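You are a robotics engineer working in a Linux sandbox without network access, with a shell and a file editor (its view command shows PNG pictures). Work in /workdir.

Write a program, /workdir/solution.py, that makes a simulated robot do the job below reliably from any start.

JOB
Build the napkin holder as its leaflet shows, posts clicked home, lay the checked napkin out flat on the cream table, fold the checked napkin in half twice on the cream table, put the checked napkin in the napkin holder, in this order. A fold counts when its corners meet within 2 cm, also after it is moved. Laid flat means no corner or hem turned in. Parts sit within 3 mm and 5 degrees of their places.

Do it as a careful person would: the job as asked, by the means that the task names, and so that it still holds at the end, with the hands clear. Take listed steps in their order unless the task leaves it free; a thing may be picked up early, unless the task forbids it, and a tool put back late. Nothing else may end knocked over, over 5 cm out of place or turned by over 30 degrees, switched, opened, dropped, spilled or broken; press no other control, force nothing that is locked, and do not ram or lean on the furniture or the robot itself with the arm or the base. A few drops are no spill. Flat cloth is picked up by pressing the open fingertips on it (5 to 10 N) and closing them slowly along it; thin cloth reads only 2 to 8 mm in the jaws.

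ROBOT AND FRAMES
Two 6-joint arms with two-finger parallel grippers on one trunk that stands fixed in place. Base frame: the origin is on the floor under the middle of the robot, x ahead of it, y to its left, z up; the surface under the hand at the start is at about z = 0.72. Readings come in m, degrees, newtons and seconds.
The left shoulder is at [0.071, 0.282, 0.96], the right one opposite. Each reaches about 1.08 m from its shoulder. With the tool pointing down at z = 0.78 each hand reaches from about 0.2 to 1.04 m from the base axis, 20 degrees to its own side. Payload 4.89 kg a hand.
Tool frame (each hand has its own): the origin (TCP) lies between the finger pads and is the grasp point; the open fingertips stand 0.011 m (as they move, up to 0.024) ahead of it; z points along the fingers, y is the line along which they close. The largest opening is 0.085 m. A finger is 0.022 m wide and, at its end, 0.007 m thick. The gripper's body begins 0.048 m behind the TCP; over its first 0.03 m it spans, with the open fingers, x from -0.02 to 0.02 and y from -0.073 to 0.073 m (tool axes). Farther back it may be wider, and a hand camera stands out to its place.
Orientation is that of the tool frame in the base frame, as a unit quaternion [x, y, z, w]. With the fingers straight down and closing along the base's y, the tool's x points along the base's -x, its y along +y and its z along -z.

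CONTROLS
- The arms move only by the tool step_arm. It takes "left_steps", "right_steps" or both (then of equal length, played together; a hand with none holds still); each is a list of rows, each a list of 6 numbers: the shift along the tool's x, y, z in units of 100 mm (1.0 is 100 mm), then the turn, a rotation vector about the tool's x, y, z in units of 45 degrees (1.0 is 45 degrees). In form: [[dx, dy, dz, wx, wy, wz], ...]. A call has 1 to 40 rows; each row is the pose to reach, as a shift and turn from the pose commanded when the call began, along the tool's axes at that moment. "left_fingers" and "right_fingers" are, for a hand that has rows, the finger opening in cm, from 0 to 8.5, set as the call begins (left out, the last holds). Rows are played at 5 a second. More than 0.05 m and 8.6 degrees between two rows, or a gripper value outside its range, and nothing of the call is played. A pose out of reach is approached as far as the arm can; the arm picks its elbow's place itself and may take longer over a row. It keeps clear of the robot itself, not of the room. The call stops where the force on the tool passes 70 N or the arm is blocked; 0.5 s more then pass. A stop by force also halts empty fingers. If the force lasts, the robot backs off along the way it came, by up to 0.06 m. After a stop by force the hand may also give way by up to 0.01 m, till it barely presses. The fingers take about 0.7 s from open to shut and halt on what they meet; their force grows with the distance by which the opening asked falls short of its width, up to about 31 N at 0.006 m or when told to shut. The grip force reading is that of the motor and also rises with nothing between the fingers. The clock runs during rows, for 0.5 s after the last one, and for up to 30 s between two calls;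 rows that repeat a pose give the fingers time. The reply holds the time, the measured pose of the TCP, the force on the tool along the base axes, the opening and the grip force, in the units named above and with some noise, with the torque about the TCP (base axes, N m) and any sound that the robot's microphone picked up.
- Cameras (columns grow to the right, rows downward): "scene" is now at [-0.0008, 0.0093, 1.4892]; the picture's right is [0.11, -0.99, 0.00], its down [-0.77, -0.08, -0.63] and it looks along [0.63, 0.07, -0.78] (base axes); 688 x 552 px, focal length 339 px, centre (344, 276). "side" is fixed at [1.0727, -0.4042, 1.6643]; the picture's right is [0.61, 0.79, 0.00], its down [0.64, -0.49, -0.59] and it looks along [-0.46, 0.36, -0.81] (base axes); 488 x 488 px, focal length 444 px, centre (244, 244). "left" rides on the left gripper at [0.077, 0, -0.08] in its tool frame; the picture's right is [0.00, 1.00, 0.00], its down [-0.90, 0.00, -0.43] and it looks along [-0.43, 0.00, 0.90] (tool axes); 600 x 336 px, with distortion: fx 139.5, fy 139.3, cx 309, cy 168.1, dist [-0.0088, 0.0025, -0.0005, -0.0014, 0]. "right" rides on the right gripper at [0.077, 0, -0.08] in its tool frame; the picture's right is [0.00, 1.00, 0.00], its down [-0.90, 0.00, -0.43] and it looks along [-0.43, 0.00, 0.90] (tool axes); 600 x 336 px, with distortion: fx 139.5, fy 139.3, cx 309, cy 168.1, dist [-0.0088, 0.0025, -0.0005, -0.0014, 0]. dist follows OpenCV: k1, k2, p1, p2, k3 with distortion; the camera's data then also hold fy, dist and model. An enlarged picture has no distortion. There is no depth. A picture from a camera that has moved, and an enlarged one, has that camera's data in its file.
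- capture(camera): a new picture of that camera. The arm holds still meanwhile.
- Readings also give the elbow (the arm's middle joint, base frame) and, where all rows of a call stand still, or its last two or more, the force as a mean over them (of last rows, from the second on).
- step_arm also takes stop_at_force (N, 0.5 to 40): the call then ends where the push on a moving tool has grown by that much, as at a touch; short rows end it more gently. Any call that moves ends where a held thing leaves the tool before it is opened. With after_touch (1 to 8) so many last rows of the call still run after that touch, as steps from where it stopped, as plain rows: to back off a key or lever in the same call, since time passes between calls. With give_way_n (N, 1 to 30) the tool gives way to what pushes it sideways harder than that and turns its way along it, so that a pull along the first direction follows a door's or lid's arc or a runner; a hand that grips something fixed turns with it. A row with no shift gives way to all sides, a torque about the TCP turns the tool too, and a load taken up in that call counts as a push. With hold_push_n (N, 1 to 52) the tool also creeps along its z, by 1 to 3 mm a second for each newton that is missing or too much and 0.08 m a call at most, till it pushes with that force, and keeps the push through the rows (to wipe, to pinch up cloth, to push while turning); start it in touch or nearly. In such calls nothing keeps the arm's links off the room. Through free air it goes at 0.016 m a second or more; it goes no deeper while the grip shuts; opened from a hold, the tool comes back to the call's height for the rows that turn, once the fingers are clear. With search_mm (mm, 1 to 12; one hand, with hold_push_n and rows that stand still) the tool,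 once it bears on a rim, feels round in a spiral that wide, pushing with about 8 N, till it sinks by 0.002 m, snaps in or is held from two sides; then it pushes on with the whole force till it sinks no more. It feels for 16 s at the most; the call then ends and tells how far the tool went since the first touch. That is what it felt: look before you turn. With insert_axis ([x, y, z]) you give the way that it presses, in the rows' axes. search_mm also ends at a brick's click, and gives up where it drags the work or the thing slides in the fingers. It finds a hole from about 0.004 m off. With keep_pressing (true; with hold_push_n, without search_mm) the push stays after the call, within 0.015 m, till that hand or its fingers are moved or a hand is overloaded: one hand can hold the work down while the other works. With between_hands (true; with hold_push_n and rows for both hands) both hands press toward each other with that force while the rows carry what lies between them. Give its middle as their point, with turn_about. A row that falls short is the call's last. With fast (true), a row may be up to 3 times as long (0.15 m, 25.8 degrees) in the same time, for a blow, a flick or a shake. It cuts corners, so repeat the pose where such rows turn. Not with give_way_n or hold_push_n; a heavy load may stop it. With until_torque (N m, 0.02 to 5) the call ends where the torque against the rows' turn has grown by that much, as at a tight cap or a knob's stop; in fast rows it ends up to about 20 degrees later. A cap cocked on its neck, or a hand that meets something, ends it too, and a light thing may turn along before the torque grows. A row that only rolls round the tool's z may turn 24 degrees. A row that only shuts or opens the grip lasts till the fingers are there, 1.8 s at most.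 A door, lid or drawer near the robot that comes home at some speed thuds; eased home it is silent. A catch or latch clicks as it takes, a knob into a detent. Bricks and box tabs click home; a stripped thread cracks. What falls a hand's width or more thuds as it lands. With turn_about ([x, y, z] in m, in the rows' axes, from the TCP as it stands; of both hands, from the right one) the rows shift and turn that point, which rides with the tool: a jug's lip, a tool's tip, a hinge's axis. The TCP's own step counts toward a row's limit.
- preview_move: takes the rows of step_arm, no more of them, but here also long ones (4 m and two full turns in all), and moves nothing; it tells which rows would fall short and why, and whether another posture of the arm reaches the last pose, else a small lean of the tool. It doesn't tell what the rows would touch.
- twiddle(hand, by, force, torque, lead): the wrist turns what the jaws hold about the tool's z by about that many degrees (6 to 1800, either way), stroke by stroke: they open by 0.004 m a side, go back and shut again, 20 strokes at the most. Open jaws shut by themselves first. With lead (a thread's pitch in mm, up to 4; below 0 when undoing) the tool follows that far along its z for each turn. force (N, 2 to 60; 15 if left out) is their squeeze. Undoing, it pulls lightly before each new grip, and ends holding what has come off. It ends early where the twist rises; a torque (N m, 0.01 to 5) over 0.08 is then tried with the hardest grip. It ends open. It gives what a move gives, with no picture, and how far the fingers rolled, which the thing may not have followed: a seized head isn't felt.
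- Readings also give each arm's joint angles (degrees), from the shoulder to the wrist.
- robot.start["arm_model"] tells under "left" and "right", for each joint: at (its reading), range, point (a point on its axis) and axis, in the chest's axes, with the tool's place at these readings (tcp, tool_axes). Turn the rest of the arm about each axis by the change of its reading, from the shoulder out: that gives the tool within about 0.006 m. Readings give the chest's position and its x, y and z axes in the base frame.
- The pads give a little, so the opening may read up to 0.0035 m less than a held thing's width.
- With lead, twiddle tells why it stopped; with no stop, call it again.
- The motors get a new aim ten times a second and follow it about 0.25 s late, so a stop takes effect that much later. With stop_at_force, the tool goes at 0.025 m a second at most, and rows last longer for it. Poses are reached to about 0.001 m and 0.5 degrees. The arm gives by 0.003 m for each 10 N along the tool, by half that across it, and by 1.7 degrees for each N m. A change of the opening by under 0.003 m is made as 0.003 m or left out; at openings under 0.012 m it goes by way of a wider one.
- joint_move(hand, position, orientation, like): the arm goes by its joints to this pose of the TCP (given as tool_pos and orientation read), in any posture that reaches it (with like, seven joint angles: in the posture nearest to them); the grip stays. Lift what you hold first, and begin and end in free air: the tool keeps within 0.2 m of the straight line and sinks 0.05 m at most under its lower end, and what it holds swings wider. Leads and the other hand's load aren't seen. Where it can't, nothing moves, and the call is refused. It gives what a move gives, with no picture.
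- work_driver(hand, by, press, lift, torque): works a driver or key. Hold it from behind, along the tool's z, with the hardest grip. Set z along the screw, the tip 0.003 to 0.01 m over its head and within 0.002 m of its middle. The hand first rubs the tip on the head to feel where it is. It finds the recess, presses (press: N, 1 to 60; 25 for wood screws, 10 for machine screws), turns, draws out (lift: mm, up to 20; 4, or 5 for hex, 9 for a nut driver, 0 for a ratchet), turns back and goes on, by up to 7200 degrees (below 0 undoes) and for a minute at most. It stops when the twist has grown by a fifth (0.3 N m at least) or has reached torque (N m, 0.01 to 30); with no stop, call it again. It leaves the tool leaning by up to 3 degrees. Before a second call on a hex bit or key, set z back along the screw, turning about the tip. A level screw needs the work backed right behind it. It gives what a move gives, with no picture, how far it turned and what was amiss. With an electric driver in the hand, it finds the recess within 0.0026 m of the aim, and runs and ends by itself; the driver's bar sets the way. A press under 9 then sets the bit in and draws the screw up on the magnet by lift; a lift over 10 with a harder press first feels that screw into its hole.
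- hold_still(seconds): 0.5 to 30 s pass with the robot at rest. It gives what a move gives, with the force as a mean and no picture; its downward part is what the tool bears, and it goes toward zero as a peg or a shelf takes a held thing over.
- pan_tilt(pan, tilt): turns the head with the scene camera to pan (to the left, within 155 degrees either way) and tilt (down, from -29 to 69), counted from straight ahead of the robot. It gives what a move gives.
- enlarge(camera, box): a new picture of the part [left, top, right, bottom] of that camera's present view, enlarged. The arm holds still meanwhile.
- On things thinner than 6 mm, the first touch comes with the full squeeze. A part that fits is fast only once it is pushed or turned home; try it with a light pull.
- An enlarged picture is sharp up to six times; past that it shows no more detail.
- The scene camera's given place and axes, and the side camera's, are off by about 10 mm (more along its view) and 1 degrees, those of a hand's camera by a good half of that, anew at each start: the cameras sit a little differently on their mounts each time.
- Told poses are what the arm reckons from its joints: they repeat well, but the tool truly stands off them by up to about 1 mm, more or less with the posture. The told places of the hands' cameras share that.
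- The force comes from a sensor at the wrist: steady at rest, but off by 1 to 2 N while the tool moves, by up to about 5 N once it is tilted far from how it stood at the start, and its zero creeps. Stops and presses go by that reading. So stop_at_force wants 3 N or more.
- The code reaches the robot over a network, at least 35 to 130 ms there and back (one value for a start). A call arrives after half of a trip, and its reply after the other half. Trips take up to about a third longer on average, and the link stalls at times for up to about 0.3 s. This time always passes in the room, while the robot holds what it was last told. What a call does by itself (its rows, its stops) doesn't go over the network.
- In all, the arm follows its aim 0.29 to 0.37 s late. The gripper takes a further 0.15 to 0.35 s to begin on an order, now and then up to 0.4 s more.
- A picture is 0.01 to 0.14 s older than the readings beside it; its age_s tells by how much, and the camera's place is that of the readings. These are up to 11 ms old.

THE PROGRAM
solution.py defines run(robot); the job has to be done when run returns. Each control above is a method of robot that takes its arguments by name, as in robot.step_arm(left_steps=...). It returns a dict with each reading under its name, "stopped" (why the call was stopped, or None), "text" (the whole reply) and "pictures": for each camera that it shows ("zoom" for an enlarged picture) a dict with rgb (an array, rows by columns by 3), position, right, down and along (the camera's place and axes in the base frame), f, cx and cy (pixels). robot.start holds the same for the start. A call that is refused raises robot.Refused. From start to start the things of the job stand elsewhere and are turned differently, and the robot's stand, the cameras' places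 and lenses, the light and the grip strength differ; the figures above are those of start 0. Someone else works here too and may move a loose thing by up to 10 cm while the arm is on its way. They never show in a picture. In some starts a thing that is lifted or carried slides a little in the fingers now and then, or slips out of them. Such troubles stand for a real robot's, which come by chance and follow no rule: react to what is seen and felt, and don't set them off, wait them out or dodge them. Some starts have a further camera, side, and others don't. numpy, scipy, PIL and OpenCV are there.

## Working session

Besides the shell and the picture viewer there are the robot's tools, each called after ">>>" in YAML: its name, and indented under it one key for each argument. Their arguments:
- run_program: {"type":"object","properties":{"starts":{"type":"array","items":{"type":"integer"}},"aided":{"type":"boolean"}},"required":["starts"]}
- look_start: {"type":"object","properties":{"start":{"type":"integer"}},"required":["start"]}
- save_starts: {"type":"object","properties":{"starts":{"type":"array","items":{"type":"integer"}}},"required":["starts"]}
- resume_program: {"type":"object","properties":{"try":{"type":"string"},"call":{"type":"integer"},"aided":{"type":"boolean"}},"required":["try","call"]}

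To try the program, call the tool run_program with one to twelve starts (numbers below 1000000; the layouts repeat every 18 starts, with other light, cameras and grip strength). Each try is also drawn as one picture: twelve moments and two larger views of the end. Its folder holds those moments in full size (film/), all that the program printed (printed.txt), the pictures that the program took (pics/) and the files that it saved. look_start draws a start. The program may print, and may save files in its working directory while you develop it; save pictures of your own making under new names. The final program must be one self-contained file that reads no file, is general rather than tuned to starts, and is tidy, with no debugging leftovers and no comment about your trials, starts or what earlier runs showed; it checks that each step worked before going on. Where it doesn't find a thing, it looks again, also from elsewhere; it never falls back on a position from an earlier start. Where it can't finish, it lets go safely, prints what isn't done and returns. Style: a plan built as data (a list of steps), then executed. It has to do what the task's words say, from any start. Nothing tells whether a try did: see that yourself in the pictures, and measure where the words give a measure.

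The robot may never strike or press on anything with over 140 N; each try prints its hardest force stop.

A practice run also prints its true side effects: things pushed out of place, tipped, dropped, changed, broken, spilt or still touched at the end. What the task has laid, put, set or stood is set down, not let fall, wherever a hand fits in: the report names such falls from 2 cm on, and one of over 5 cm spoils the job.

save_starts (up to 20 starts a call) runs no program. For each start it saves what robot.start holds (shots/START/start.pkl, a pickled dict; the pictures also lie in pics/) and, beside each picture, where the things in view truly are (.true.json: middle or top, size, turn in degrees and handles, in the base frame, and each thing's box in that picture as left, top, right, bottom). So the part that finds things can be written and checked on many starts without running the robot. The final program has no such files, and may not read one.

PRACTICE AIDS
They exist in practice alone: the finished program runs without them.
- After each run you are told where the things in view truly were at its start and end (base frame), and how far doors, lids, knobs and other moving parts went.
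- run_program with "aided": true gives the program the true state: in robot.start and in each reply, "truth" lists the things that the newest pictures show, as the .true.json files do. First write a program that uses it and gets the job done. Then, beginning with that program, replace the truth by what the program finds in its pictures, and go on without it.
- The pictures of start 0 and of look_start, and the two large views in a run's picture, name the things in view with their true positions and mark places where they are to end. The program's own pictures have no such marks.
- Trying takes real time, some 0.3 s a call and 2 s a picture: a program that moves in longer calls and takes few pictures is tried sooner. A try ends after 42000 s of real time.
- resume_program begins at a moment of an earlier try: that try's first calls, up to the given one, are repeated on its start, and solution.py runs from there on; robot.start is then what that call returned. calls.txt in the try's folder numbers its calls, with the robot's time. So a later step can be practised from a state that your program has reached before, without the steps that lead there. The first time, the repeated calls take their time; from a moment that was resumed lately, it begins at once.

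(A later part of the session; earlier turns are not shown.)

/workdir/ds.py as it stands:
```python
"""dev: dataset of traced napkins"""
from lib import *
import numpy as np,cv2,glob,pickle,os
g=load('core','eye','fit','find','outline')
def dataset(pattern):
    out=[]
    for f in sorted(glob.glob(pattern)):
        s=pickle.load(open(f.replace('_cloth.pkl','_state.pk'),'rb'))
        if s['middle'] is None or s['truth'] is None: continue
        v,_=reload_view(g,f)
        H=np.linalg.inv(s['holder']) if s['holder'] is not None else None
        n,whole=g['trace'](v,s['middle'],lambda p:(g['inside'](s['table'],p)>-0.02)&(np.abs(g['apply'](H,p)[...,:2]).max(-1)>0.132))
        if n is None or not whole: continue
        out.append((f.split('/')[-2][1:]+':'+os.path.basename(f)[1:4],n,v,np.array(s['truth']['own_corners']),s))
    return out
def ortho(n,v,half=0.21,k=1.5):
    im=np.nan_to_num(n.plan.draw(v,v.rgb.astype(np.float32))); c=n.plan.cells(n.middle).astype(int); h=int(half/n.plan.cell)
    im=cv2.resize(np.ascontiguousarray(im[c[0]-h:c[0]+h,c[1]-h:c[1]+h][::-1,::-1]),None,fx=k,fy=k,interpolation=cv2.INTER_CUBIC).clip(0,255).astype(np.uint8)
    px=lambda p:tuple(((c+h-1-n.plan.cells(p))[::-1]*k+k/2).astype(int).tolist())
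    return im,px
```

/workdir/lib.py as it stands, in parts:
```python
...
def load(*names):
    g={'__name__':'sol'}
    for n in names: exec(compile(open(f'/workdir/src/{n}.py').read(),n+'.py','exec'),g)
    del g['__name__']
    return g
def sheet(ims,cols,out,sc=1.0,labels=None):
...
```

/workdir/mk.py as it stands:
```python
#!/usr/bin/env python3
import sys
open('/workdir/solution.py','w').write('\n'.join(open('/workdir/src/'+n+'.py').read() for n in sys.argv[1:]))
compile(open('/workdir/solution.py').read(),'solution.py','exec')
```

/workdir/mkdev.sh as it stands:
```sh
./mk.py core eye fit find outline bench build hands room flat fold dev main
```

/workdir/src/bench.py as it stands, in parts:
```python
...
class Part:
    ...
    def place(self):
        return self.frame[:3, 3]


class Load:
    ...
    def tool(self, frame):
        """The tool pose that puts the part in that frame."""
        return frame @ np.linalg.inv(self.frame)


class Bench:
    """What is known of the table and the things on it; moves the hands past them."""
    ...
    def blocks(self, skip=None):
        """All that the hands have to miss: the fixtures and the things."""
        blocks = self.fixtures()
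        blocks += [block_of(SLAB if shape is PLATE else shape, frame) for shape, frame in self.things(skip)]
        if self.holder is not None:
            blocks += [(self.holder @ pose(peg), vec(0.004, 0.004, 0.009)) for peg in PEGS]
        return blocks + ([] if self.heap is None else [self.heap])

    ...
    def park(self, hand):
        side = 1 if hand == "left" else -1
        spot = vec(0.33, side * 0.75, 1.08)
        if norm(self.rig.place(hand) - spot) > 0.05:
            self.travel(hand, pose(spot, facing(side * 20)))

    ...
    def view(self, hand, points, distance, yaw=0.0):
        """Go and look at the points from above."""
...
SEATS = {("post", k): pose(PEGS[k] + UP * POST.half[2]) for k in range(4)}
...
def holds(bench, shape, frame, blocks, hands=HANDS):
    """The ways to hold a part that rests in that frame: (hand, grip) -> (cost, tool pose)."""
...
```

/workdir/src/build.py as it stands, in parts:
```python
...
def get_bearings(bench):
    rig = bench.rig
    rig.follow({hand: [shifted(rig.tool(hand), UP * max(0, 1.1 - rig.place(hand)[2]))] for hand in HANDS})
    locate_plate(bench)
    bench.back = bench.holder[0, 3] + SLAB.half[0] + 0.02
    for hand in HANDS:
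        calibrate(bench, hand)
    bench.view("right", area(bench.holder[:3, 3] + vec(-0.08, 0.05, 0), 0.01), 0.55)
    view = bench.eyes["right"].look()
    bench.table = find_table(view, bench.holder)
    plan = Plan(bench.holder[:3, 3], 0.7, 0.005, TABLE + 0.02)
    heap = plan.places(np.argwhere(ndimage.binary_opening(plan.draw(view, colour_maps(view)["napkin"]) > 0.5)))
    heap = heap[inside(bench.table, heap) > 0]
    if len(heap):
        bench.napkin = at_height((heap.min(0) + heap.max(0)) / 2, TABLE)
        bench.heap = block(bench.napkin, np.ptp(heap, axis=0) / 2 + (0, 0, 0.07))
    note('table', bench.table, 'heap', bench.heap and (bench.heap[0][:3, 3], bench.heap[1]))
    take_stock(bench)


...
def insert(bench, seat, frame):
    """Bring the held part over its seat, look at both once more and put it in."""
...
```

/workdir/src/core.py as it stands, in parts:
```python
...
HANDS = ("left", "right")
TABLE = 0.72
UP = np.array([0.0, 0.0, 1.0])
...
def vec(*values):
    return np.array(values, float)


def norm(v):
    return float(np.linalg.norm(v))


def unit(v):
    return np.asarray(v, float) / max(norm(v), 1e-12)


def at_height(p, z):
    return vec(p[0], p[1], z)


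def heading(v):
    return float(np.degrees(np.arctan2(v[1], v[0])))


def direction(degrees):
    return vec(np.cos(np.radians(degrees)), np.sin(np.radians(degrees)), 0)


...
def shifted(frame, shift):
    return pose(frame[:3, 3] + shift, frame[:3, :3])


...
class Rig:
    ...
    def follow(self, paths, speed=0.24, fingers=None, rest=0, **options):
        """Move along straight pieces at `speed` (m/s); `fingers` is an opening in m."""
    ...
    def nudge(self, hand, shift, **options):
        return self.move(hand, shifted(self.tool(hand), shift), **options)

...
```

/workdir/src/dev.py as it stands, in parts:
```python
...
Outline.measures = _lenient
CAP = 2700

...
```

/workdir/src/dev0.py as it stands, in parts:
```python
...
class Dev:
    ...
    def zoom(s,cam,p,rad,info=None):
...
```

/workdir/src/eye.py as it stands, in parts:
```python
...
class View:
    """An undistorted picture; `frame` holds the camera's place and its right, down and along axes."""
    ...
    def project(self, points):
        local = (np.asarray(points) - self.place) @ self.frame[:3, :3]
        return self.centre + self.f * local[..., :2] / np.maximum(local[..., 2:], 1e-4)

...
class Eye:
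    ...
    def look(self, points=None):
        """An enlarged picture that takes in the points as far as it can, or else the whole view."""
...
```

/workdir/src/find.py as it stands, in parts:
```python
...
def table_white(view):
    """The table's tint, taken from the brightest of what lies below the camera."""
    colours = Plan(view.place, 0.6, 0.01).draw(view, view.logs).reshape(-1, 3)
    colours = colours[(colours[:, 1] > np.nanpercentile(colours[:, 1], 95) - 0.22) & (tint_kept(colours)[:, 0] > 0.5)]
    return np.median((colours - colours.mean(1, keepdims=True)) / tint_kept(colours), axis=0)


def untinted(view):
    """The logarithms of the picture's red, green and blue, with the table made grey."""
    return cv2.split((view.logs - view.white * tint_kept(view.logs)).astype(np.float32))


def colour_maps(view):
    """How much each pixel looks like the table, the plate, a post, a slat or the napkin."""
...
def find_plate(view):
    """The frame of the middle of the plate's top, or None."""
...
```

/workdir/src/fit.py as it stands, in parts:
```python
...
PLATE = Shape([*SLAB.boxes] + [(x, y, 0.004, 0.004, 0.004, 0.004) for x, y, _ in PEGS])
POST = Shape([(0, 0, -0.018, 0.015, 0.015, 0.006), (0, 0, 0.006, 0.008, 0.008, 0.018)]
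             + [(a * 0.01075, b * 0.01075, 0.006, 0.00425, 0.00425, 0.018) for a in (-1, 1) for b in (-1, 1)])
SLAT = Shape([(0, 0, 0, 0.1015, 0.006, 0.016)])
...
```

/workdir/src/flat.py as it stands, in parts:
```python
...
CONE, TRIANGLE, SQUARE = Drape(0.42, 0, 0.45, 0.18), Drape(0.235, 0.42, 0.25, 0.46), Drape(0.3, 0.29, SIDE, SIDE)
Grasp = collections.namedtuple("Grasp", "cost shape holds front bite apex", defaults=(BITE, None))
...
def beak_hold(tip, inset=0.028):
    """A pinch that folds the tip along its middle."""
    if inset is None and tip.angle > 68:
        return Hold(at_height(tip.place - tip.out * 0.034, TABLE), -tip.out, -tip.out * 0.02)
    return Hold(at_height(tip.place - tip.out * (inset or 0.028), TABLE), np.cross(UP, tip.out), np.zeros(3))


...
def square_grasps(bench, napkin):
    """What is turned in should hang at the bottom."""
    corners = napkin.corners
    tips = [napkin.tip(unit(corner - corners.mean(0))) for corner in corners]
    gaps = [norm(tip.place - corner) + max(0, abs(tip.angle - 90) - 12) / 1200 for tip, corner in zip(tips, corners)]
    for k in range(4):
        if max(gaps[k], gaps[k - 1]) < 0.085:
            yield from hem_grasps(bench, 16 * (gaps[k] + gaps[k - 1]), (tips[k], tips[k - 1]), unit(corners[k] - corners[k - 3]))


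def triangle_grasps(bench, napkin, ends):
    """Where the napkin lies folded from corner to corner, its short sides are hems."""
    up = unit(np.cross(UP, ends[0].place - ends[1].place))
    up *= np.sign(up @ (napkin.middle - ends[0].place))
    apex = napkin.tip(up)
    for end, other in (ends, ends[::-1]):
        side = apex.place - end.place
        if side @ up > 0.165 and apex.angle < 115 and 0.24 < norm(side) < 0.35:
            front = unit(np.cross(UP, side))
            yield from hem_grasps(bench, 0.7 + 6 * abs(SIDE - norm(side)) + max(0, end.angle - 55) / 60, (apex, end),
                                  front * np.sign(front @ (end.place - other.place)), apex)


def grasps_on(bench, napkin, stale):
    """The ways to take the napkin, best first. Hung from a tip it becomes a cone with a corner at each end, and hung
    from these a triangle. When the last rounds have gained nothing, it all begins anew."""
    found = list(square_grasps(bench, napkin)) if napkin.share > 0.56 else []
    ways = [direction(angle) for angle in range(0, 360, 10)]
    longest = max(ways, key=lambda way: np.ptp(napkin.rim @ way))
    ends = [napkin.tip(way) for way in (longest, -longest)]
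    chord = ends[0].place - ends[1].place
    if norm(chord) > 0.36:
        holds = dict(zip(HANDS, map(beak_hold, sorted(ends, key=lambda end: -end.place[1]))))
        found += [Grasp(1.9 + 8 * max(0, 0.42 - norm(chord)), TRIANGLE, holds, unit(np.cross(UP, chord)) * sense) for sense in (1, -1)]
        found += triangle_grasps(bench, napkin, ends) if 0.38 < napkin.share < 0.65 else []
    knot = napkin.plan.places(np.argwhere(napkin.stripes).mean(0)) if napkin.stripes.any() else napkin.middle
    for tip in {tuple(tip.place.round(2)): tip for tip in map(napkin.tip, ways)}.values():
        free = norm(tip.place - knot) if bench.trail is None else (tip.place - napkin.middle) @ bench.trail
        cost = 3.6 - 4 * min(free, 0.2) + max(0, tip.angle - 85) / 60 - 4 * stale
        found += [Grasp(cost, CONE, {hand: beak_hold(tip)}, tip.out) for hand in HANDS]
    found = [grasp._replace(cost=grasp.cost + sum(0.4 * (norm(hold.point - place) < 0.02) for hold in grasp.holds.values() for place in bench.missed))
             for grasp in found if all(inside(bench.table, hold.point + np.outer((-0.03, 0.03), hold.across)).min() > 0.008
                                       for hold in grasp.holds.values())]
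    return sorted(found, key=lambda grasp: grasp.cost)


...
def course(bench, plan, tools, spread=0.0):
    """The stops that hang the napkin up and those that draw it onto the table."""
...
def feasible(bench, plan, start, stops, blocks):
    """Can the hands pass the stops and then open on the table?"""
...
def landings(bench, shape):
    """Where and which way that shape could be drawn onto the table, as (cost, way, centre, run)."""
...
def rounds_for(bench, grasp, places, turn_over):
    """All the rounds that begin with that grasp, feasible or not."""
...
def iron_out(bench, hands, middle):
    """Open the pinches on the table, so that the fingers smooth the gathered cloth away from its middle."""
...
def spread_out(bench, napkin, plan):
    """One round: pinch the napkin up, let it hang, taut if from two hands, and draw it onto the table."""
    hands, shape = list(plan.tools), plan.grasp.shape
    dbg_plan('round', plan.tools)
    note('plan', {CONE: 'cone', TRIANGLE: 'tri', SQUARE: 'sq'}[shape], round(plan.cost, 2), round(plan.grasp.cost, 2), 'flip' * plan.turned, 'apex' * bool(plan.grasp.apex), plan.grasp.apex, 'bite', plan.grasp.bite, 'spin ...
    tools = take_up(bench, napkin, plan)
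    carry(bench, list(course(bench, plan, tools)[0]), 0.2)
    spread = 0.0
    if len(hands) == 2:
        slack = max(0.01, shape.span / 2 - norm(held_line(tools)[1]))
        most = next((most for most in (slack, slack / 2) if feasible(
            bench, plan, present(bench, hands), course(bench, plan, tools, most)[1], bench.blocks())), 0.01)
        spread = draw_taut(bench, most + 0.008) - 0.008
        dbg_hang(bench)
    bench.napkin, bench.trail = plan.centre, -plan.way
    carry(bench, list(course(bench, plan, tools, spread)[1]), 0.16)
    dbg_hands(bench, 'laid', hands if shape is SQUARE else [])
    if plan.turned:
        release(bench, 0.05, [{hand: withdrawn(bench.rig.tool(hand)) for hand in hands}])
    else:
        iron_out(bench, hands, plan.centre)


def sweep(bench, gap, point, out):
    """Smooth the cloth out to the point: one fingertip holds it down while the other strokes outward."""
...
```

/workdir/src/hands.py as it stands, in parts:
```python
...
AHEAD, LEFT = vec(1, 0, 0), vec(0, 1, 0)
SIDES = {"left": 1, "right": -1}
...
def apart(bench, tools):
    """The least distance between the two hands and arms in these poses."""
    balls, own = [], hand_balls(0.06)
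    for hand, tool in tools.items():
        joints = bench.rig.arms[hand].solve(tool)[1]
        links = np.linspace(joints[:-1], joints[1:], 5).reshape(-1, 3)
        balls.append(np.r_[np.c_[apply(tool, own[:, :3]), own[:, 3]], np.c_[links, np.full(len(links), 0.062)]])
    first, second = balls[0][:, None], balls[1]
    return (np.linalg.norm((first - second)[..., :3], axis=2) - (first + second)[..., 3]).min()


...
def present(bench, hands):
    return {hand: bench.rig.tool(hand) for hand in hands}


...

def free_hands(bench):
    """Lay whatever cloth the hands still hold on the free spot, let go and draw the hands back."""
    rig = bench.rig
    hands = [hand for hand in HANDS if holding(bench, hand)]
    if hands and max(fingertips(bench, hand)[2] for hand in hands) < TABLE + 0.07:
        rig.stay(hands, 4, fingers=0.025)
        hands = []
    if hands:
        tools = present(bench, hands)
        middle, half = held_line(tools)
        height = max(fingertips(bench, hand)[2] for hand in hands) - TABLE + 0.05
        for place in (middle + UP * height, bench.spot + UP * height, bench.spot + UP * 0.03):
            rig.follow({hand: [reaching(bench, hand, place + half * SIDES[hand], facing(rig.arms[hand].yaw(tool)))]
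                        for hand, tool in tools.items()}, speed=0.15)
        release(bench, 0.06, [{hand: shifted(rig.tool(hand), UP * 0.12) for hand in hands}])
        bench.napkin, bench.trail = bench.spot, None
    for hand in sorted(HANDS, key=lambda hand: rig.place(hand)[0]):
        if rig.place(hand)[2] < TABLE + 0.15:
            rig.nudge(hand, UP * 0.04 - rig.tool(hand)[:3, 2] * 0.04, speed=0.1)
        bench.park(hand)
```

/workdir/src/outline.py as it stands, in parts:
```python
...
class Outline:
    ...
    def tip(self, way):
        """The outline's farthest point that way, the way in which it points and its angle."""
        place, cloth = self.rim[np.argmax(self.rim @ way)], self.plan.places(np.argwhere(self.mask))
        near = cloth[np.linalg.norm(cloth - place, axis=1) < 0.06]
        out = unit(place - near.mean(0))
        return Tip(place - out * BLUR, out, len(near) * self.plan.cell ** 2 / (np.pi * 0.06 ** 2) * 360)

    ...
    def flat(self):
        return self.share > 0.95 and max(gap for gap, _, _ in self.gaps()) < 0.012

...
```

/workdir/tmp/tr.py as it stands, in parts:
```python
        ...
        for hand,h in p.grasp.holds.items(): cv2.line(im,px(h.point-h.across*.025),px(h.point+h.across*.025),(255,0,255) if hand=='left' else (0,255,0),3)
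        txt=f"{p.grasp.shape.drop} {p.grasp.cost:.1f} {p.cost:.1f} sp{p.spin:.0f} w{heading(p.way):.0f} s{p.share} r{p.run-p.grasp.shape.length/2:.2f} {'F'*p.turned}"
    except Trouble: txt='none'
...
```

```bash
cd /workdir && ls runs/059_start56/pics | head -8; grep -c . src/flat.py; sed -n 1,44p src/build.py; sed -n 1,57p src/find.py; cat lib.py
```

```text
000_left.json
000_left.png
000_right.json
000_right.png
000_scene.json
000_scene.png
000_side.json
000_side.png
217


# ---------------------------------------------------------------- looking the work over

def locate_plate(bench):
    """Search the table for the plate from high above."""
    bench.take_over("right")
    for y, tilt in ((-0.2, 10), (-0.35, 25), (0.0, 25), (-0.3, -10), (-0.6, 10), (0.1, 0)):
        bench.travel("right", pose(vec(0.5, y, 1.2), facing(0, tilt)), fingers=0.085)
        holder = find_plate(bench.eyes["right"].look())
        if holder is not None:
            known = np.eye(4) if bench.holder is None else bench.holder
            bench.holder = nearest_alike(holder, known, SYMMETRIES[POST])
            return
    raise Trouble("the base does not show")


def nearest_alike(frame, other, symmetries):
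    return max((frame @ symmetry for symmetry in symmetries), key=lambda alike: np.sum(alike[:3, :3] * other[:3, :3]))


def calibrate(bench, hand):
    """Work out how the hand's camera really sits, from several views of the plate."""
    eye, views, middle = bench.eyes[hand], [], bench.holder[:3, 3]
    out = heading(middle - bench.rig.arms[hand].root)
    for yaw, distance in ((80, 0.36), (0, 0.42), (-80, 0.36), (0, 0.27)):
        if bench.viewpoint(hand, middle, distance, out + yaw) is not None:
            views.append(bench.view(hand, area(middle, 0.17, 0.02), distance, out + yaw))
    if len(views) < 3:
        raise Trouble(f"the {hand} camera can't get near the base")

    def fit(guess):
        values, share = fit_edges(views, PLATE, lambda v: (slid(guess, v[6:]), jolted(np.eye(4), v)),
                                  [0.005] * 3 + [0.7] * 3 + [0.01, 0.01, 2],
                                  (0.02, 0.016, 0.012, 0.008, 0.005, 0.003, 0.002, 0.001, 0.001))
        note('calib', hand, len(views), values * 1000, share)
        return jolted(np.eye(4), values), slid(guess, values[6:]), share

    trim, holder, share = best_around(fit, bench.holder, 0.018)
    if share < 0.65:
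        raise Trouble(f"the {hand} camera's views of the base disagree")
    eye.trim, bench.holder = trim, holder




# ---------------------------------------------------------------- finding things

def ramp(values, zero, one):
    return np.clip((values - zero) / (one - zero), 0, 1)


def tint_kept(logs):
    """The share of their tint that colours keep; the camera washes it out of the brightest."""
    return ramp(logs[..., 1:2], np.log(268), np.log(225))


def table_white(view):
    """The table's tint, taken from the brightest of what lies below the camera."""
    colours = Plan(view.place, 0.6, 0.01).draw(view, view.logs).reshape(-1, 3)
    colours = colours[(colours[:, 1] > np.nanpercentile(colours[:, 1], 95) - 0.22) & (tint_kept(colours)[:, 0] > 0.5)]
    return np.median((colours - colours.mean(1, keepdims=True)) / tint_kept(colours), axis=0)


def untinted(view):
    """The logarithms of the picture's red, green and blue, with the table made grey."""
    return cv2.split((view.logs - view.white * tint_kept(view.logs)).astype(np.float32))


def colour_maps(view):
    """How much each pixel looks like the table, the plate, a post, a slat or the napkin."""
    red, green, blue = (cv2.GaussianBlur(colour, (0, 0), 0.8) for colour in untinted(view))
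    warm, pink = red - blue, red + blue - 2 * green
    light = green - np.percentile(green, 90)
    return {"table": ramp(abs(warm), 0.11, 0.06) * ramp(abs(pink), 0.08, 0.04) * ramp(light, -0.9, -0.6),
            PLATE: ramp(warm, -0.07, -0.13) * ramp(warm, -0.4, -0.3) * ramp(pink, -0.04, 0),
            POST: ramp(pink, 0.02, 0.07) * ramp(pink, 0.42, 0.32) * ramp(warm, -0.13, -0.03),
            SLAT: ramp(warm, 0.15, 0.28) * ramp(pink, 0.06, 0.01),
            "napkin": ramp(warm, -0.28, -0.38)}


class Plan:
    """A square map of a level plane; rows run along x and columns along y."""

    def __init__(self, middle, half, cell, z=TABLE):
        self.cell, self.count = cell, int(2 * half / cell)
        self.origin = vec(middle[0] - half, middle[1] - half, z)

    def places(self, cells):
        return self.origin + np.insert(np.asarray(cells, float), 2, 0, axis=-1) * self.cell

    def cells(self, places):
        return (np.asarray(places) - self.origin)[..., :2] / self.cell

    def grid(self):
        return self.places(np.indices((self.count,) * 2).transpose(1, 2, 0))

    def draw(self, view, image):
        return view.sample(view.project(self.grid()), image)


"""dev: load src modules into one namespace"""
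import pickle,glob,sys,time
def load(*names):
    g={'__name__':'sol'}
    for n in names: exec(compile(open(f'/workdir/src/{n}.py').read(),n+'.py','exec'),g)
    del g['__name__']
    return g
def sheet(ims,cols,out,sc=1.0,labels=None):
    import cv2,numpy as np
    L=[]
    for k,i in enumerate(ims):
        i=np.nan_to_num(np.asarray(i)).clip(0,255).astype(np.uint8)
        if i.ndim==2: i=np.dstack([i]*3)
        i=cv2.resize(np.ascontiguousarray(i[:,:,::-1]),None,fx=sc,fy=sc,interpolation=cv2.INTER_AREA)
        if labels: cv2.putText(i,str(labels[k]),(3,12),0,0.42,(0,0,255),1)
        L.append(i)
    W=max(i.shape[1] for i in L); rows=[]
    for k in range(0,len(L),cols):
        g=L[k:k+cols]; H=max(i.shape[0] for i in g); r=np.zeros((H,W*cols,3),np.uint8)
        for j,i in enumerate(g): r[:i.shape[0],j*W:j*W+i.shape[1]]=i
        rows.append(r)
    cv2.imwrite('/workdir/tmp/'+out+'.png',np.vstack(rows))
def survey():
    return {int(f.split('start')[1].split('/')[0]):pickle.load(open(f,'rb')) for f in sorted(glob.glob('/workdir/runs/016_*/data.pkl'))}
def reload_view(g,f):
    "dbg pickle -> View, things"
    v,things=pickle.load(open(f,'rb')); T=v['told']
    w=g['View'](dict(rgb=v['rgb'],position=T[:3,3],right=T[:3,0],down=T[:3,1],along=T[:3,2],f=v['f'],cx=v['centre'][0]+.5,cy=v['centre'][1]+.5),white=v['white'])
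    w.frame=v['frame']; w.fingers=[(g['Shape'](b),F) for b,F in v['fingers']]
    kinds={len(g[k].boxes):g[k] for k in('POST','SLAT','PLATE')}
    return w,[(kinds.get(len(b)) or g['Shape'](b),F) for b,F in things]
```

```bash
cd /workdir && ls runs/059_start56/pics | sed -n 9,16p; cat src/eye.py; cat > tmp/t56.py <<'EOF'
import sys,json,glob; sys.path.insert(0,'/workdir')
from lib import *
g=load('core','eye','fit','find'); globals().update(g)
ims=[]
for f in sorted(glob.glob('runs/059_start56/pics/*zoom.png'))[:3]:
    c=json.load(open(f[:-3]+'json')); c['rgb']=cv2.imread(f)[:,:,::-1].copy()
    print({k:v for k,v in c.items() if k!='rgb'})
    v=View(c); v.white=table_white(v); v.fingers=[]; m=colour_maps(v); print(v.white)
    r,gr,b=untinted(v); p=v.project(vec(.84,.045,.732)).astype(int); s=np.s_[p[1]-6:p[1]+6,p[0]-6:p[0]+6]
    print('warm',(r-b)[s].mean(),'pink',(r+b-2*gr)[s].mean(), find_plate(v))
    ims+=[v.rgb,m[PLATE]*255,m['table']*255]
sheet(ims,3,'out',.8)
EOF
python3 tmp/t56.py
```

```text
005_zoom.json
005_zoom.png
007_zoom.json
007_zoom.png
010_zoom.json
010_zoom.png
012_zoom.json
012_zoom.png


# ---------------------------------------------------------------- pictures

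class View:
    """An undistorted picture; `frame` holds the camera's place and its right, down and along axes."""

    def __init__(self, picture, trim=np.eye(4), white=None):
        self.rgb, self.white = picture["rgb"], white
        self.told = camera_frame(picture)
        self.frame = self.told @ trim
        self.f, self.centre = picture["f"], vec(picture["cx"], picture["cy"]) - 0.5
        self.logs = np.log(cv2.GaussianBlur(self.rgb.astype(np.float32), (0, 0), 0.7) + 12)
        self.fingers = []

    @property
    def place(self):
        return self.frame[:3, 3]

    def project(self, points):
        local = (np.asarray(points) - self.place) @ self.frame[:3, :3]
        return self.centre + self.f * local[..., :2] / np.maximum(local[..., 2:], 1e-4)

    def scale(self, points):
        """Pixels to the metre at these points."""
        return self.f / np.maximum((points - self.place) @ self.frame[:3, 2], 0.02)

    def sample(self, pixels, image=None):
        """Colours at the pixels; NaN outside the picture."""
        image = self.rgb.astype(np.float32) if image is None else image
        grid = pixels.astype(np.float32).reshape(len(pixels), -1, 2)
        colours = cv2.remap(image, grid, None, cv2.INTER_LINEAR, borderValue=(np.nan,) * 3)
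        return colours.reshape(pixels.shape[:-1] + image.shape[2:])


def camera_frame(picture):
    axes = np.column_stack([picture["right"], picture["down"], picture["along"]])
    return pose(picture["position"], Rotation.from_matrix(axes).as_matrix())


class Eye:
    """The camera on one hand; `trim` corrects its told place and `white` is the table's tint in it."""

    def __init__(self, rig, hand):
        self.rig, self.hand = rig, hand
        self.lens = View(rig.robot.start["pictures"][hand])
        self.mount = np.linalg.inv(rig.tool(hand)) @ self.lens.told
        self.trim, self.white = np.eye(4), None

    def look(self, points=None):
        """An enlarged picture that takes in the points as far as it can, or else the whole view."""
        tool, size = self.rig.tool(self.hand), vec(*self.lens.rgb.shape[1::-1])
        low, high = vec(0, 0), size
        if points is not None:
            self.lens.frame = tool @ self.mount @ self.trim
            pixels = self.lens.project(points).clip(0, size)
            low, high = pixels.min(0), pixels.max(0)
        half = np.maximum((high - low) / 2, 24)
        middle = ((low + high) / 2).clip(half, size - half)
        box = np.r_[np.floor(middle - half), np.ceil(middle + half)].astype(int).tolist()
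        picture = self.rig.call("enlarge", camera=self.hand, box=box)["pictures"]["zoom"]
        # The camera's place is reckoned from the tool's reading, so that the two can't disagree.
        place = self.rig.place(self.hand) + camera_frame(picture)[:3, :3] @ self.mount[:3, :3].T @ self.mount[:3, 3]
        view = View({**picture, "position": place}, self.trim, self.white)
        view.fingers = [(fingers_shape(round(self.rig.opening(self.hand), 3)), tool)]
        if self.white is None:
            view.white = self.white = table_white(view)
        return view

    def aim(self, target, distance, axes, slope=0.2):
        """The tool pose with these axes whose camera sees the target, at that slope towards the fingers."""
        return pose(target - axes @ (unit((-slope, 0, 1)) * distance + self.mount[:3, 3]), axes)
{'position': [0.4105, -0.1989, 1.2656], 'right': [0.0009, 1.0, 0.0008], 'down': [0.8149, -0.0012, 0.5795], 'along': [0.5795, 0.0002, -0.8149], 'f': 136.5, 'cx': 303.0, 'cy': 165.6, 'age_s': 0.066}
[ 0.05587863  0.01989333 -0.07573935]
warm -0.08124774 pink 0.08217653 None
{'position': [0.3978, -0.3491, 1.2414], 'right': [0.001, 1.0, -0.0013], 'down': [0.6345, 0.0004, 0.773], 'along': [0.773, -0.0016, -0.6345], 'f': 136.5, 'cx': 303.0, 'cy': 165.6, 'age_s': 0.084}
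[ 0.09675627  0.02414942 -0.12145567]
warm -0.17047589 pink 0.09729263 [[ 0.99995549  0.00943446  0.          0.84135596]
 [-0.00943446  0.99995549  0.          0.04070172]
 [ 0.          0.          1.          0.732     ]
 [ 0.          0.          0.          1.        ]]
{'position': [0.396, 0.0015, 1.2389], 'right': [0.0011, 1.0, -0.0031], 'down': [0.6343, 0.0017, 0.7731], 'along': [0.7731, -0.0028, -0.6343], 'f': 136.5, 'cx': 303.0, 'cy': 165.6, 'age_s': 0.078}
[ 0.10466933  0.02569179 -0.13066788]
warm -0.18540412 pink 0.10166995 [[ 0.9999678   0.00802532  0.          0.83805379]
 [-0.00802532  0.9999678   0.          0.04650607]
 [ 0.          0.          1.          0.732     ]
 [ 0.          0.          0.          1.        ]]
```

View /workdir/tmp/out.png

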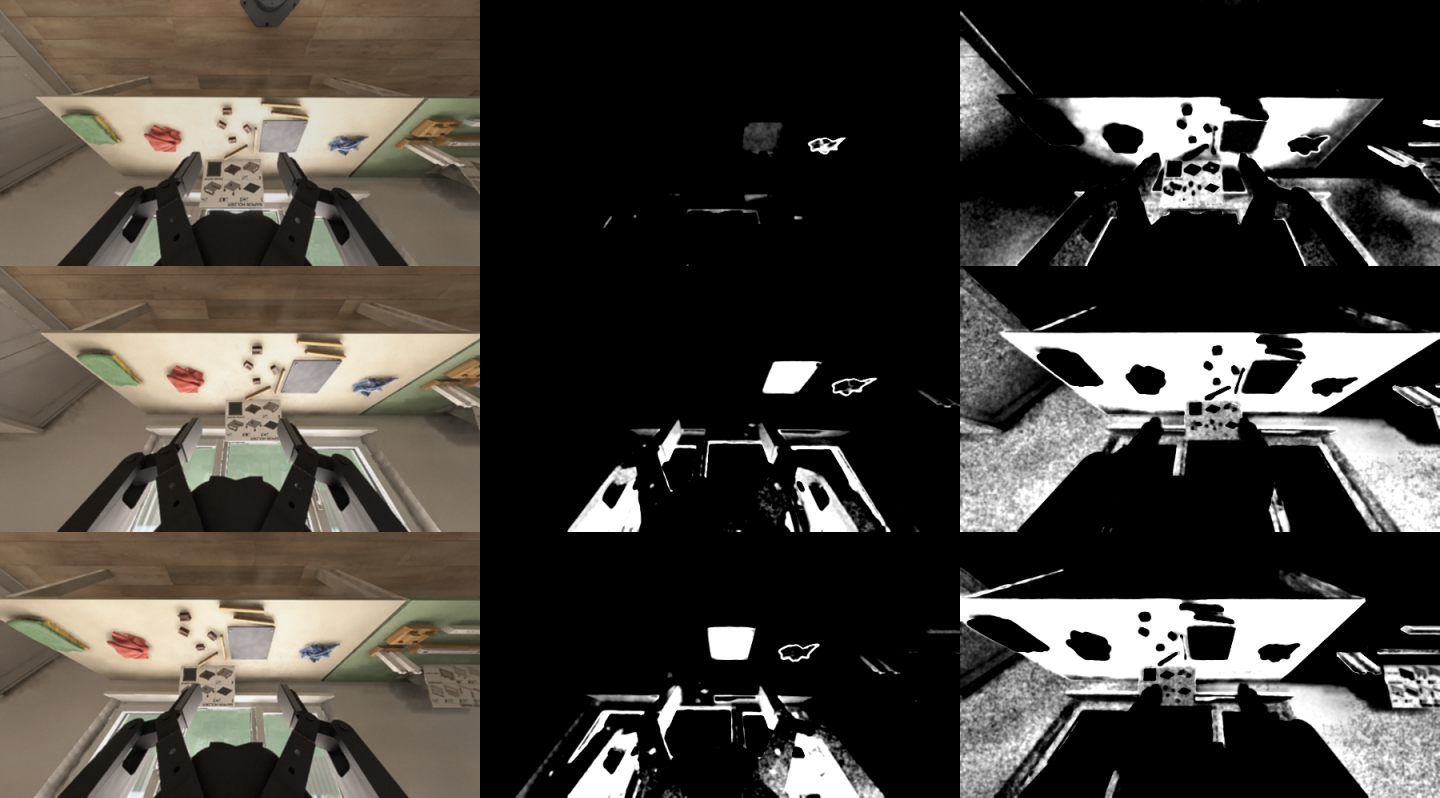

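```bash
cd /workdir && python3 - <<'EOF'
s=open('src/build.py').read()
s=s.replace('''        holder = find_plate(bench.eyes["right"].look())
        if holder is not None:
''','''        view = bench.eyes["right"].look()
        view.white = table_white(view)
        holder = find_plate(view)
        if holder is not None:
''')
s=s.replace('''    out = heading(middle - bench.rig.arms[hand].root)
    for yaw, distance in ((80''','''    out, eye.white = heading(middle - bench.rig.arms[hand].root), None
    for yaw, distance in ((80''')
open('src/build.py','w').write(s)
s=open('src/hands.py').read()
s=s.replace("np.full(len(links), 0.062)","np.full(len(links), 0.072)")
s=s.replace('''    for hand in sorted(HANDS, key=lambda hand: rig.place(hand)[0]):
        if rig.place(hand)[2] < TABLE + 0.15:
            rig.nudge(hand, UP * 0.04 - rig.tool(hand)[:3, 2] * 0.04, speed=0.1)
        bench.park(hand)
''','''    for hand in HANDS:
        if rig.place(hand)[2] < TABLE + 0.15:
            rig.nudge(hand, UP * 0.04 - rig.tool(hand)[:3, 2] * 0.04, speed=0.1)
    part_hands(bench)
    for hand in HANDS:
        bench.park(hand)
''')
s=s.replace('''def free_hands(bench):''','''def part_hands(bench):
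    """Where the arms lie close together, draw each hand back to its own side."""
    rig = bench.rig
    if apart(bench, present(bench, HANDS)) < 0.08:
        rig.follow({hand: [shifted(rig.tool(hand), unit(at_height(rig.arms[hand].root - rig.place(hand), 0)) * 0.06 + LEFT * side * 0.08)]
                    for hand, side in SIDES.items()}, speed=0.15)


def free_hands(bench):''')
open('src/hands.py','w').write(s)
s=open('src/flat.py').read()
s=s.replace('''    else:
        iron_out(bench, hands, plan.centre)
''','''    else:
        iron_out(bench, hands, plan.centre)
    part_hands(bench)
''')
open('src/flat.py','w').write(s)
s=open('tmp/tr.py').read()
s=s.replace(" s{p.share}"," {p.grasp.apex or ''}")
open('tmp/tr.py','w').write(s)
EOF
tail -n 8 mock.py; (N=9 timeout 560 python3 mock.py 2 7 10 14 > tmp/mock1.txt 2>&1 &) ; timeout 550 python3 tmp/tr.py runs/059_start54/d06[456]_cloth.pkl runs/059_start55/d07[01]_cloth.pkl runs/059_start57/d06[5689]_cloth.pkl runs/059_start58/d06[456]_cloth.pkl runs/059_start61/d07[89]_cloth.pkl runs/059_start63/d06[234]_cloth.pkl runs/059_start64/d07[567]_cloth.pkl runs/059_start65/d06[45]_cloth.pkl runs/059_start65/d07[01]_cloth.pkl runs/059_start70/d06[234]_cloth.pkl; sleep 20; cat tmp/mock1.txt
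```

```text
        res='ok'
    except Trouble as e: res=f'{step.name}: {e}'
    seen={}
    for x in r.bad: seen.setdefault(x[:3] if x[2]=='room' else x[:2],x)
    print(n,BASES[n],res,'spot',None if b.spot is None else b.spot[:2].round(2),'holder',b.holder[:2,3].round(2),'t',round(r.t),'cpu',round(time.time()-t),len(r.bad),list(seen.values())[:5],''.join('\n      '+x for x in said[-int(os.environ.get('N',6)):]),flush=True)
ORIG={}
if 'V' in os.environ: g['SLANT'],g['SQUARING']=eval(os.environ['V'])
for n in map(int,sys.argv[1:]) if sys.argv[1:] else BASES: test(n)
2 (0.84, 0.045) ok spot [0.78 0.03] holder [ 0.72 -0.4 ] t 389 cpu 18 0 [] 
      plan cone 3.5 3.46   None bite 0.05 spin 25 way -90 run 0.09 [0.78 0.03]
      plan tri 1.92 1.9   None bite 0.05 spin 9 way 0 run 0.09 [0.78 0.03]
      plan sq 1.86 0.85 flip apex left bite 0.04 spin -45 way 0 run 0.09 [0.78 0.03]
      plan sq 1.1 0.16 flip  None bite 0.04 spin -2 way 0 run 0.09 [0.78 0.03]
      plan 1.26 spin -2 way 180 lean 35 [0.74 0.09]
      plan 1.4 spin 0 way -90 lean 35 [0.74 0.09]
      plan 0.0 spin 0 way -90
```

View /workdir/tmp/out.png

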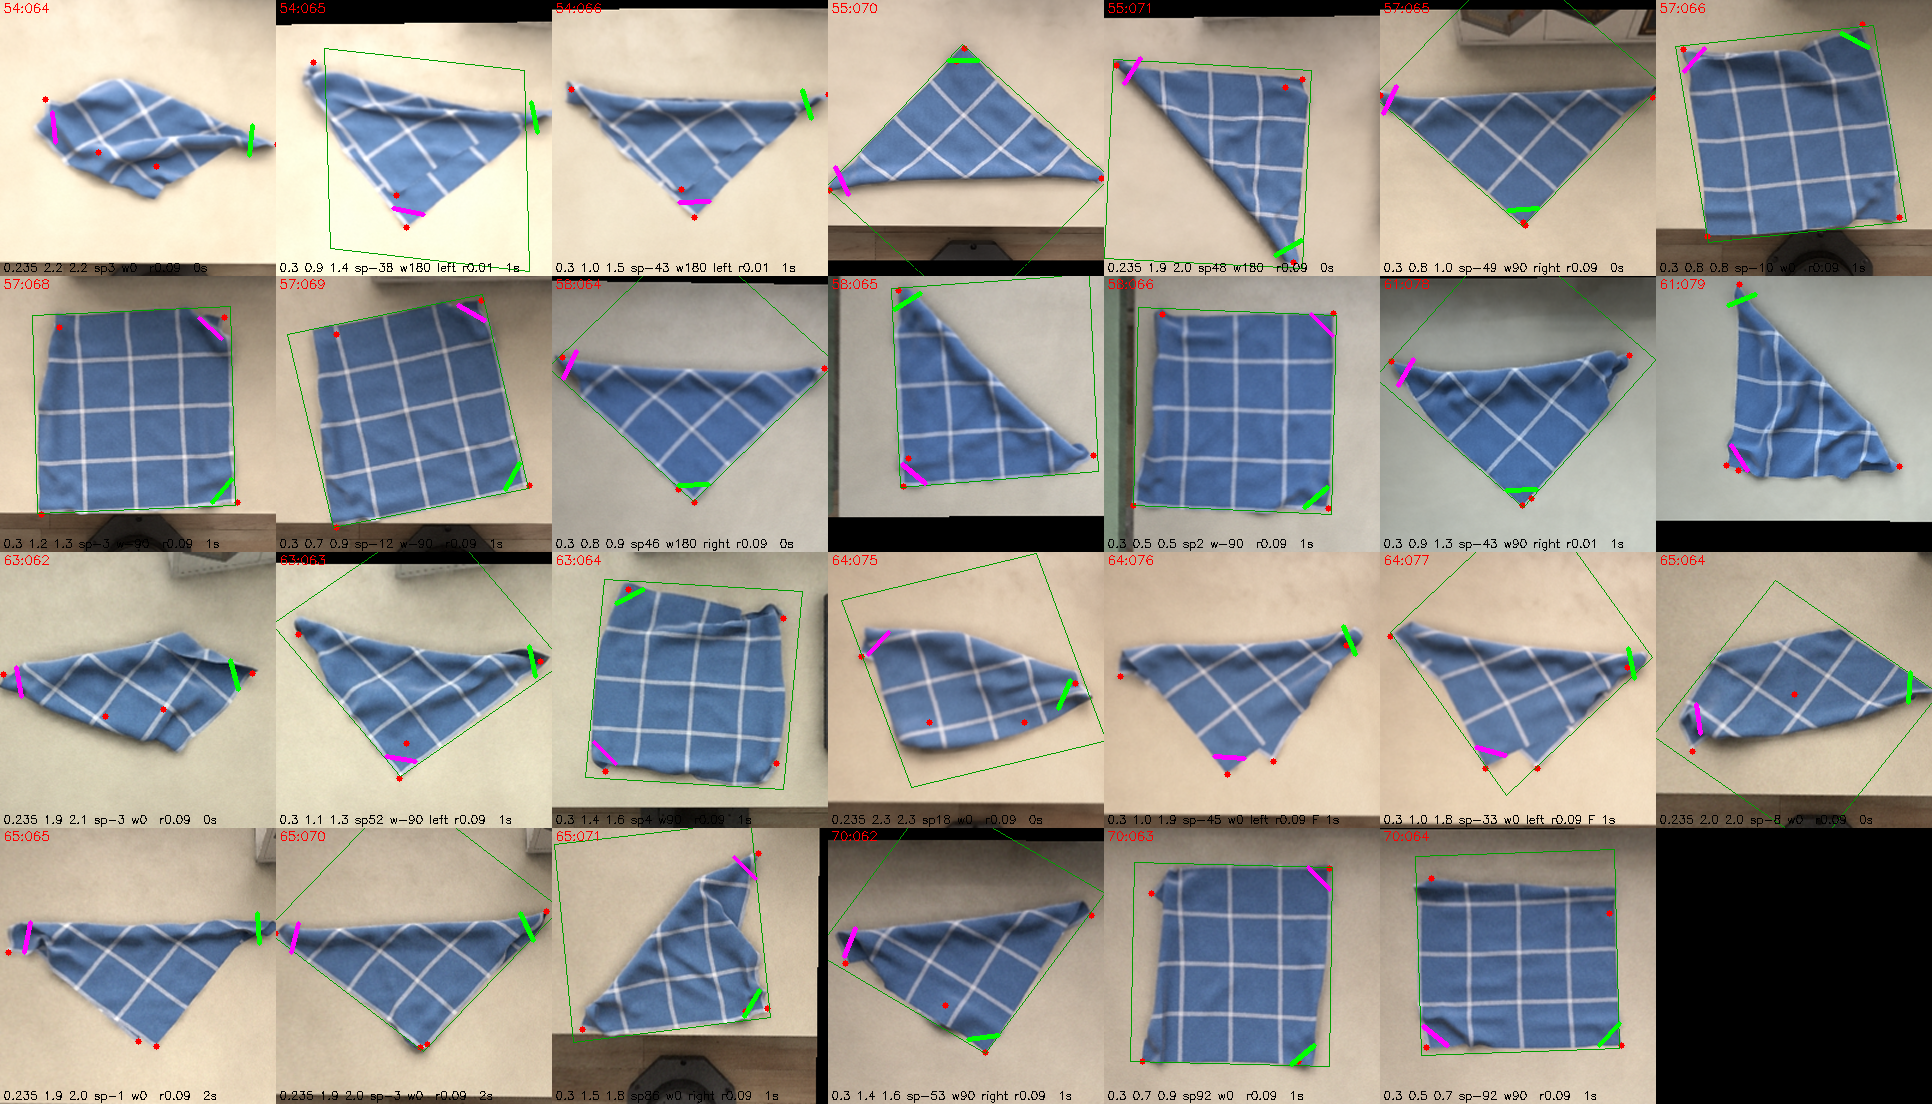

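```bash
cd /workdir && cat > tmp/why.py <<'EOF'
import sys; sys.path.insert(0,'/workdir')
import ds,types,time,pickle,cv2
from ds import *
G=load('core','eye','fit','find','outline','bench','build','hands','room','flat'); ds.g.update(G); globals().update(G)
for name,n,v,c,s in sum((dataset(p) for p in sys.argv[1:]),[]):
    b=Bench(types.SimpleNamespace(start=pickle.load(open('shots/0/start.pkl','rb'))))
    b.table,b.holder,b.spot,b.trail=s['table'],s['holder'],s['spot'],s['trail']; b.back,b.back_end=s['back']; b.fitted={k:(POST if k[0]=='post' else SLAT) for k in SEATS}; b.missed=[]
    print(name,round(n.share,2),b.spot.round(2),b.table[:,0].min().round(2)); pl=list(landings(b,SQUARE)); print(' ways',sorted({round(heading(p[1])) for p in pl}))
    for gr in grasps_on(b,n,False):
        if gr.shape is not SQUARE: continue
        R=sorted(rounds_for(b,gr,pl,False),key=lambda p:p.cost); out=None
        for p in R:
            t={h:shifted(T,gr.holds[h].drag) for h,T in p.tools.items()}
            if feasible(b,p,t,itertools.chain(*course(b,p,t,.01)),b.blocks()): out=(round(p.cost,2),p.turned,round(p.spin),round(heading(p.way))); break
        print('  ',round(gr.cost,2),[h.point[:2].round(2).tolist() for h in gr.holds.values()],len(R),out)
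EOF
python3 tmp/why.py runs/059_start55/d071_cloth.pkl runs/059_start65/d065_cloth.pkl runs/059_start65/d070_cloth.pkl runs/059_start64/d076_cloth.pkl; cat tmp/mock1.txt | tail -n +9
```

```text
59_start55:071 0.46 [0.73 0.03 0.72] 0.53
 ways [-150, -120, -90, -60, -30, 0, 30, 60, 90, 120, 150, 180]
59_start65:065 0.44 [0.76 0.01 0.72] 0.58
 ways [-90, 0, 90, 180]
   1.0 [[0.71, -0.0], [0.88, -0.19]] 268 (np.float64(1.96), True, -44, 0)
   1.52 [[0.87, 0.21], [0.71, -0.0]] 268 (np.float64(2.47), True, 37, 0)
59_start65:070 0.46 [0.76 0.01 0.72] 0.58
 ways [-90, 0, 90, 180]
   1.14 [[0.69, 0.0], [0.87, -0.18]] 268 (np.float64(2.09), True, -46, 0)
   1.16 [[0.85, 0.22], [0.69, 0.0]] 268 (np.float64(2.11), True, 39, 0)
59_start64:076 0.45 [0.76 0.01 0.72] 0.58
 ways [-90, 0, 90, 180]
   1.02 [[0.68, 0.02], [0.88, -0.18]] 288 (np.float64(1.89), True, -45, 0)
   1.74 [[0.84, 0.18], [0.68, 0.02]] 288 (np.float64(2.61), True, 43, 0)
7 (0.44, -0.105) ok spot [0.57 0.19] holder [ 0.41 -0.24] t 351 cpu 29 0 [] 
      plan cone 3.72 3.43   None bite 0.05 spin -65 way -90 run 0.05 [0.575 0.265]
      plan tri 2.02 1.9   None bite 0.05 spin -9 way 0 run 0.09 [0.535 0.265]
      plan sq 1.79 0.83 flip apex left bite 0.04 spin -45 way 0 run 0.09 [0.535 0.195]
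      plan sq 1.05 0.17 flip  None bite 0.04 spin -2 way 0 run 0.09 [0.535 0.195]
      plan 1.06 spin -2 way 90 lean 35 [0.535 0.145]
      plan 0.94 spin 0 way 180 lean 35 [0.535 0.145]
      plan 0.35 spin 90 way -90
```

```bash
cd /workdir && cat > tmp/q.py <<'EOF'
import sys; sys.path.insert(0,'/workdir')
import ds
from ds import *
G=load('core','eye','fit','find','outline','bench','build','hands','room','flat'); ds.g.update(G); globals().update(G)
for name,n,v,c,s in sum((dataset(p) for p in sys.argv[1:]),[]):
    ways=[direction(a) for a in range(0,360,10)]; L=max(ways,key=lambda w:np.ptp(n.rim@w)); ends=[n.tip(w) for w in (L,-L)]
    up=unit(np.cross(UP,ends[0].place-ends[1].place)); up*=np.sign(up@(n.middle-ends[0].place)); a=n.tip(up)
    print(name,round(n.share,2),'apex',round(a.angle),'h',round((a.place-ends[0].place)@up,3),[(round(norm(a.place-e.place),3),round(e.angle)) for e in ends], 'true',round(min(norm((a.place-k)[:2]) for k in c),3))
EOF
python3 tmp/q.py runs/059_start55/d07[0-4]_cloth.pkl runs/059_start64/d07[4-9]_cloth.pkl runs/059_start54/d06[3-7]_cloth.pkl runs/059_start6[13]/d0{62,63,78,79,80,81}_cloth.pkl 2>&1 | tail -30; cat tmp/mock1.txt | tail -n +17
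```

```text
59_start55:070 0.47 apex 97 h 0.222 [(0.319, 55), (0.315, 57)] true 0.001
59_start55:071 0.46 apex 118 h 0.206 [(0.304, 47), (0.303, 61)] true 0.005
59_start55:072 0.45 apex 109 h 0.21 [(0.301, 43), (0.309, 60)] true 0.003
59_start55:073 0.46 apex 104 h 0.211 [(0.3, 46), (0.31, 62)] true 0.003
59_start55:074 0.46 apex 122 h 0.204 [(0.289, 45), (0.309, 63)] true 0.006
59_start64:074 0.37 apex 111 h 0.103 [(0.299, 132), (0.117, 116)] true 0.01
59_start64:075 0.48 apex 137 h 0.157 [(0.297, 117), (0.199, 93)] true 0.051
59_start64:076 0.45 apex 102 h 0.19 [(0.313, 68), (0.245, 87)] true 0.008
59_start64:077 0.46 apex 102 h 0.195 [(0.261, 83), (0.311, 64)] true 0.009
59_start64:078 0.46 apex 107 h 0.189 [(0.26, 87), (0.308, 63)] true 0.009
59_start64:079 0.45 apex 120 h 0.183 [(0.266, 77), (0.297, 59)] true 0.008
59_start54:063 0.38 apex 145 h 0.122 [(0.316, 69), (0.133, 71)] true 0.032
59_start54:064 0.39 apex 129 h 0.101 [(0.218, 117), (0.216, 44)] true 0.051
59_start54:065 0.46 apex 98 h 0.214 [(0.294, 46), (0.296, 95)] true 0.006
59_start54:066 0.4 apex 104 h 0.196 [(0.294, 68), (0.279, 43)] true 0.005
59_start54:067 0.43 apex 104 h 0.196 [(0.295, 70), (0.28, 46)] true 0.006
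59_start63:062 0.44 apex 117 h 0.124 [(0.311, 77), (0.179, 86)] true 0.071
59_start63:063 0.46 apex 109 h 0.219 [(0.3, 67), (0.306, 71)] true 0.012
59_start61:078 0.48 apex 101 h 0.233 [(0.308, 61), (0.296, 81)] true 0.006
59_start61:079 0.44 apex 106 h 0.201 [(0.293, 47), (0.272, 76)] true 0.005
59_start61:080 0.46 apex 113 h 0.211 [(0.306, 57), (0.277, 66)] true 0.006
59_start61:081 0.41 apex 112 h 0.189 [(0.296, 52), (0.25, 81)] true 0.004
10 (0.84, -0.305) ok spot [0.78 0.01] holder [ 0.72 -0.42] t 408 cpu 23 0 [] 
      plan cone 3.52 3.47   None bite 0.05 spin 25 way -90 run 0.09 [0.78 0.01]
      plan tri 1.92 1.9   None bite 0.05 spin -8 way 0 run 0.09 [0.78 0.01]
      plan sq 1.73 0.85 flip apex left bite 0.04 spin -45 way 0 run 0.09 [0.78 0.01]
      plan sq 1.02 0.16 flip  None bite 0.04 spin -2 way 0 run 0.09 [0.82 0.01]
      plan 1.33 spin -2 way 180 lean 35 [0.7  0.07]
      plan 1.45 spin -30 way -120 lean 35 [0.74 0.01]
      plan 0.09 spin 30 way -90
```

```bash
cd /workdir && python3 - <<'EOF'
s=open('src/flat.py').read()
s=s.replace("apex.angle < 115","apex.angle < 135").replace("max(0, end.angle - 55) / 60","max(0, end.angle - 65) / 60").replace("abs(tip.angle - 90) - 12","abs(tip.angle - 100) - 12").replace("tip.angle > 68","tip.angle > 82")
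s=s.replace('''        found += [Grasp(1.9 + 8 * max(0, 0.42 - norm(chord)), TRIANGLE, holds, unit(np.cross(UP, chord)) * sense) for sense in (1, -1)]
        found += triangle_grasps(bench, napkin, ends) if 0.38 < napkin.share < 0.65 else []
''','''        sides = list(triangle_grasps(bench, napkin, ends)) if 0.38 < napkin.share < 0.65 else []
        cost = 1.9 + 8 * max(0, 0.42 - norm(chord)) + 0.8 * bool(sides)
        found += sides + [Grasp(cost, TRIANGLE, holds, unit(np.cross(UP, chord)) * sense) for sense in (1, -1)]
''')
s=s.replace("cost = 3.6 - 4 * min(free, 0.2)","cost = 3.9 - 4 * min(free, 0.25)")
open('src/flat.py','w').write(s)
s=open('src/dev.py').read()
s=s.replace("CAP = 2700","CAP = 3200")
open('src/dev.py','w').write(s)
EOF
cat tmp/mock1.txt | tail -n 8; sed -i "s/^if 'V' in os.environ.*/if 'V' in os.environ: g['FINE']=eval(os.environ['V'])/" mock.py; V="(None,.04)" N=9 timeout 500 python3 mock.py 5; ./mkdev.sh
```

```text
10 (0.84, -0.305) ok spot [0.78 0.01] holder [ 0.72 -0.42] t 408 cpu 23 0 [] 
      plan cone 3.52 3.47   None bite 0.05 spin 25 way -90 run 0.09 [0.78 0.01]
      plan tri 1.92 1.9   None bite 0.05 spin -8 way 0 run 0.09 [0.78 0.01]
      plan sq 1.73 0.85 flip apex left bite 0.04 spin -45 way 0 run 0.09 [0.78 0.01]
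      plan sq 1.02 0.16 flip  None bite 0.04 spin -2 way 0 run 0.09 [0.82 0.01]
      plan 1.33 spin -2 way 180 lean 35 [0.7  0.07]
      plan 1.45 spin -30 way -120 lean 35 [0.74 0.01]
      plan 0.09 spin 30 way -90
5 (0.74, -0.005) ok spot [0.7  0.03] holder [ 0.71 -0.4 ] t 384 cpu 19 0 [] 
      plan cone 3.82 3.72   None bite 0.05 spin -66 way -90 run 0.09 [0.695 0.025]
      plan tri 1.94 1.9   None bite 0.05 spin -9 way 0 run 0.09 [0.695 0.025]
      plan sq 1.2 0.75  apex right bite 0.04 spin -45 way 90 run 0.09 [0.695 0.165]
      plan sq 0.36 0.16   None bite 0.04 spin -2 way 0 run 0.09 [0.695 0.025]
      plan 0.72 spin -2 way -90 lean 35 [0.695 0.025]
      plan 0.59 spin 0 way 0 lean 35 [0.695 0.025]
      plan 0.13 spin 0 way 0
```

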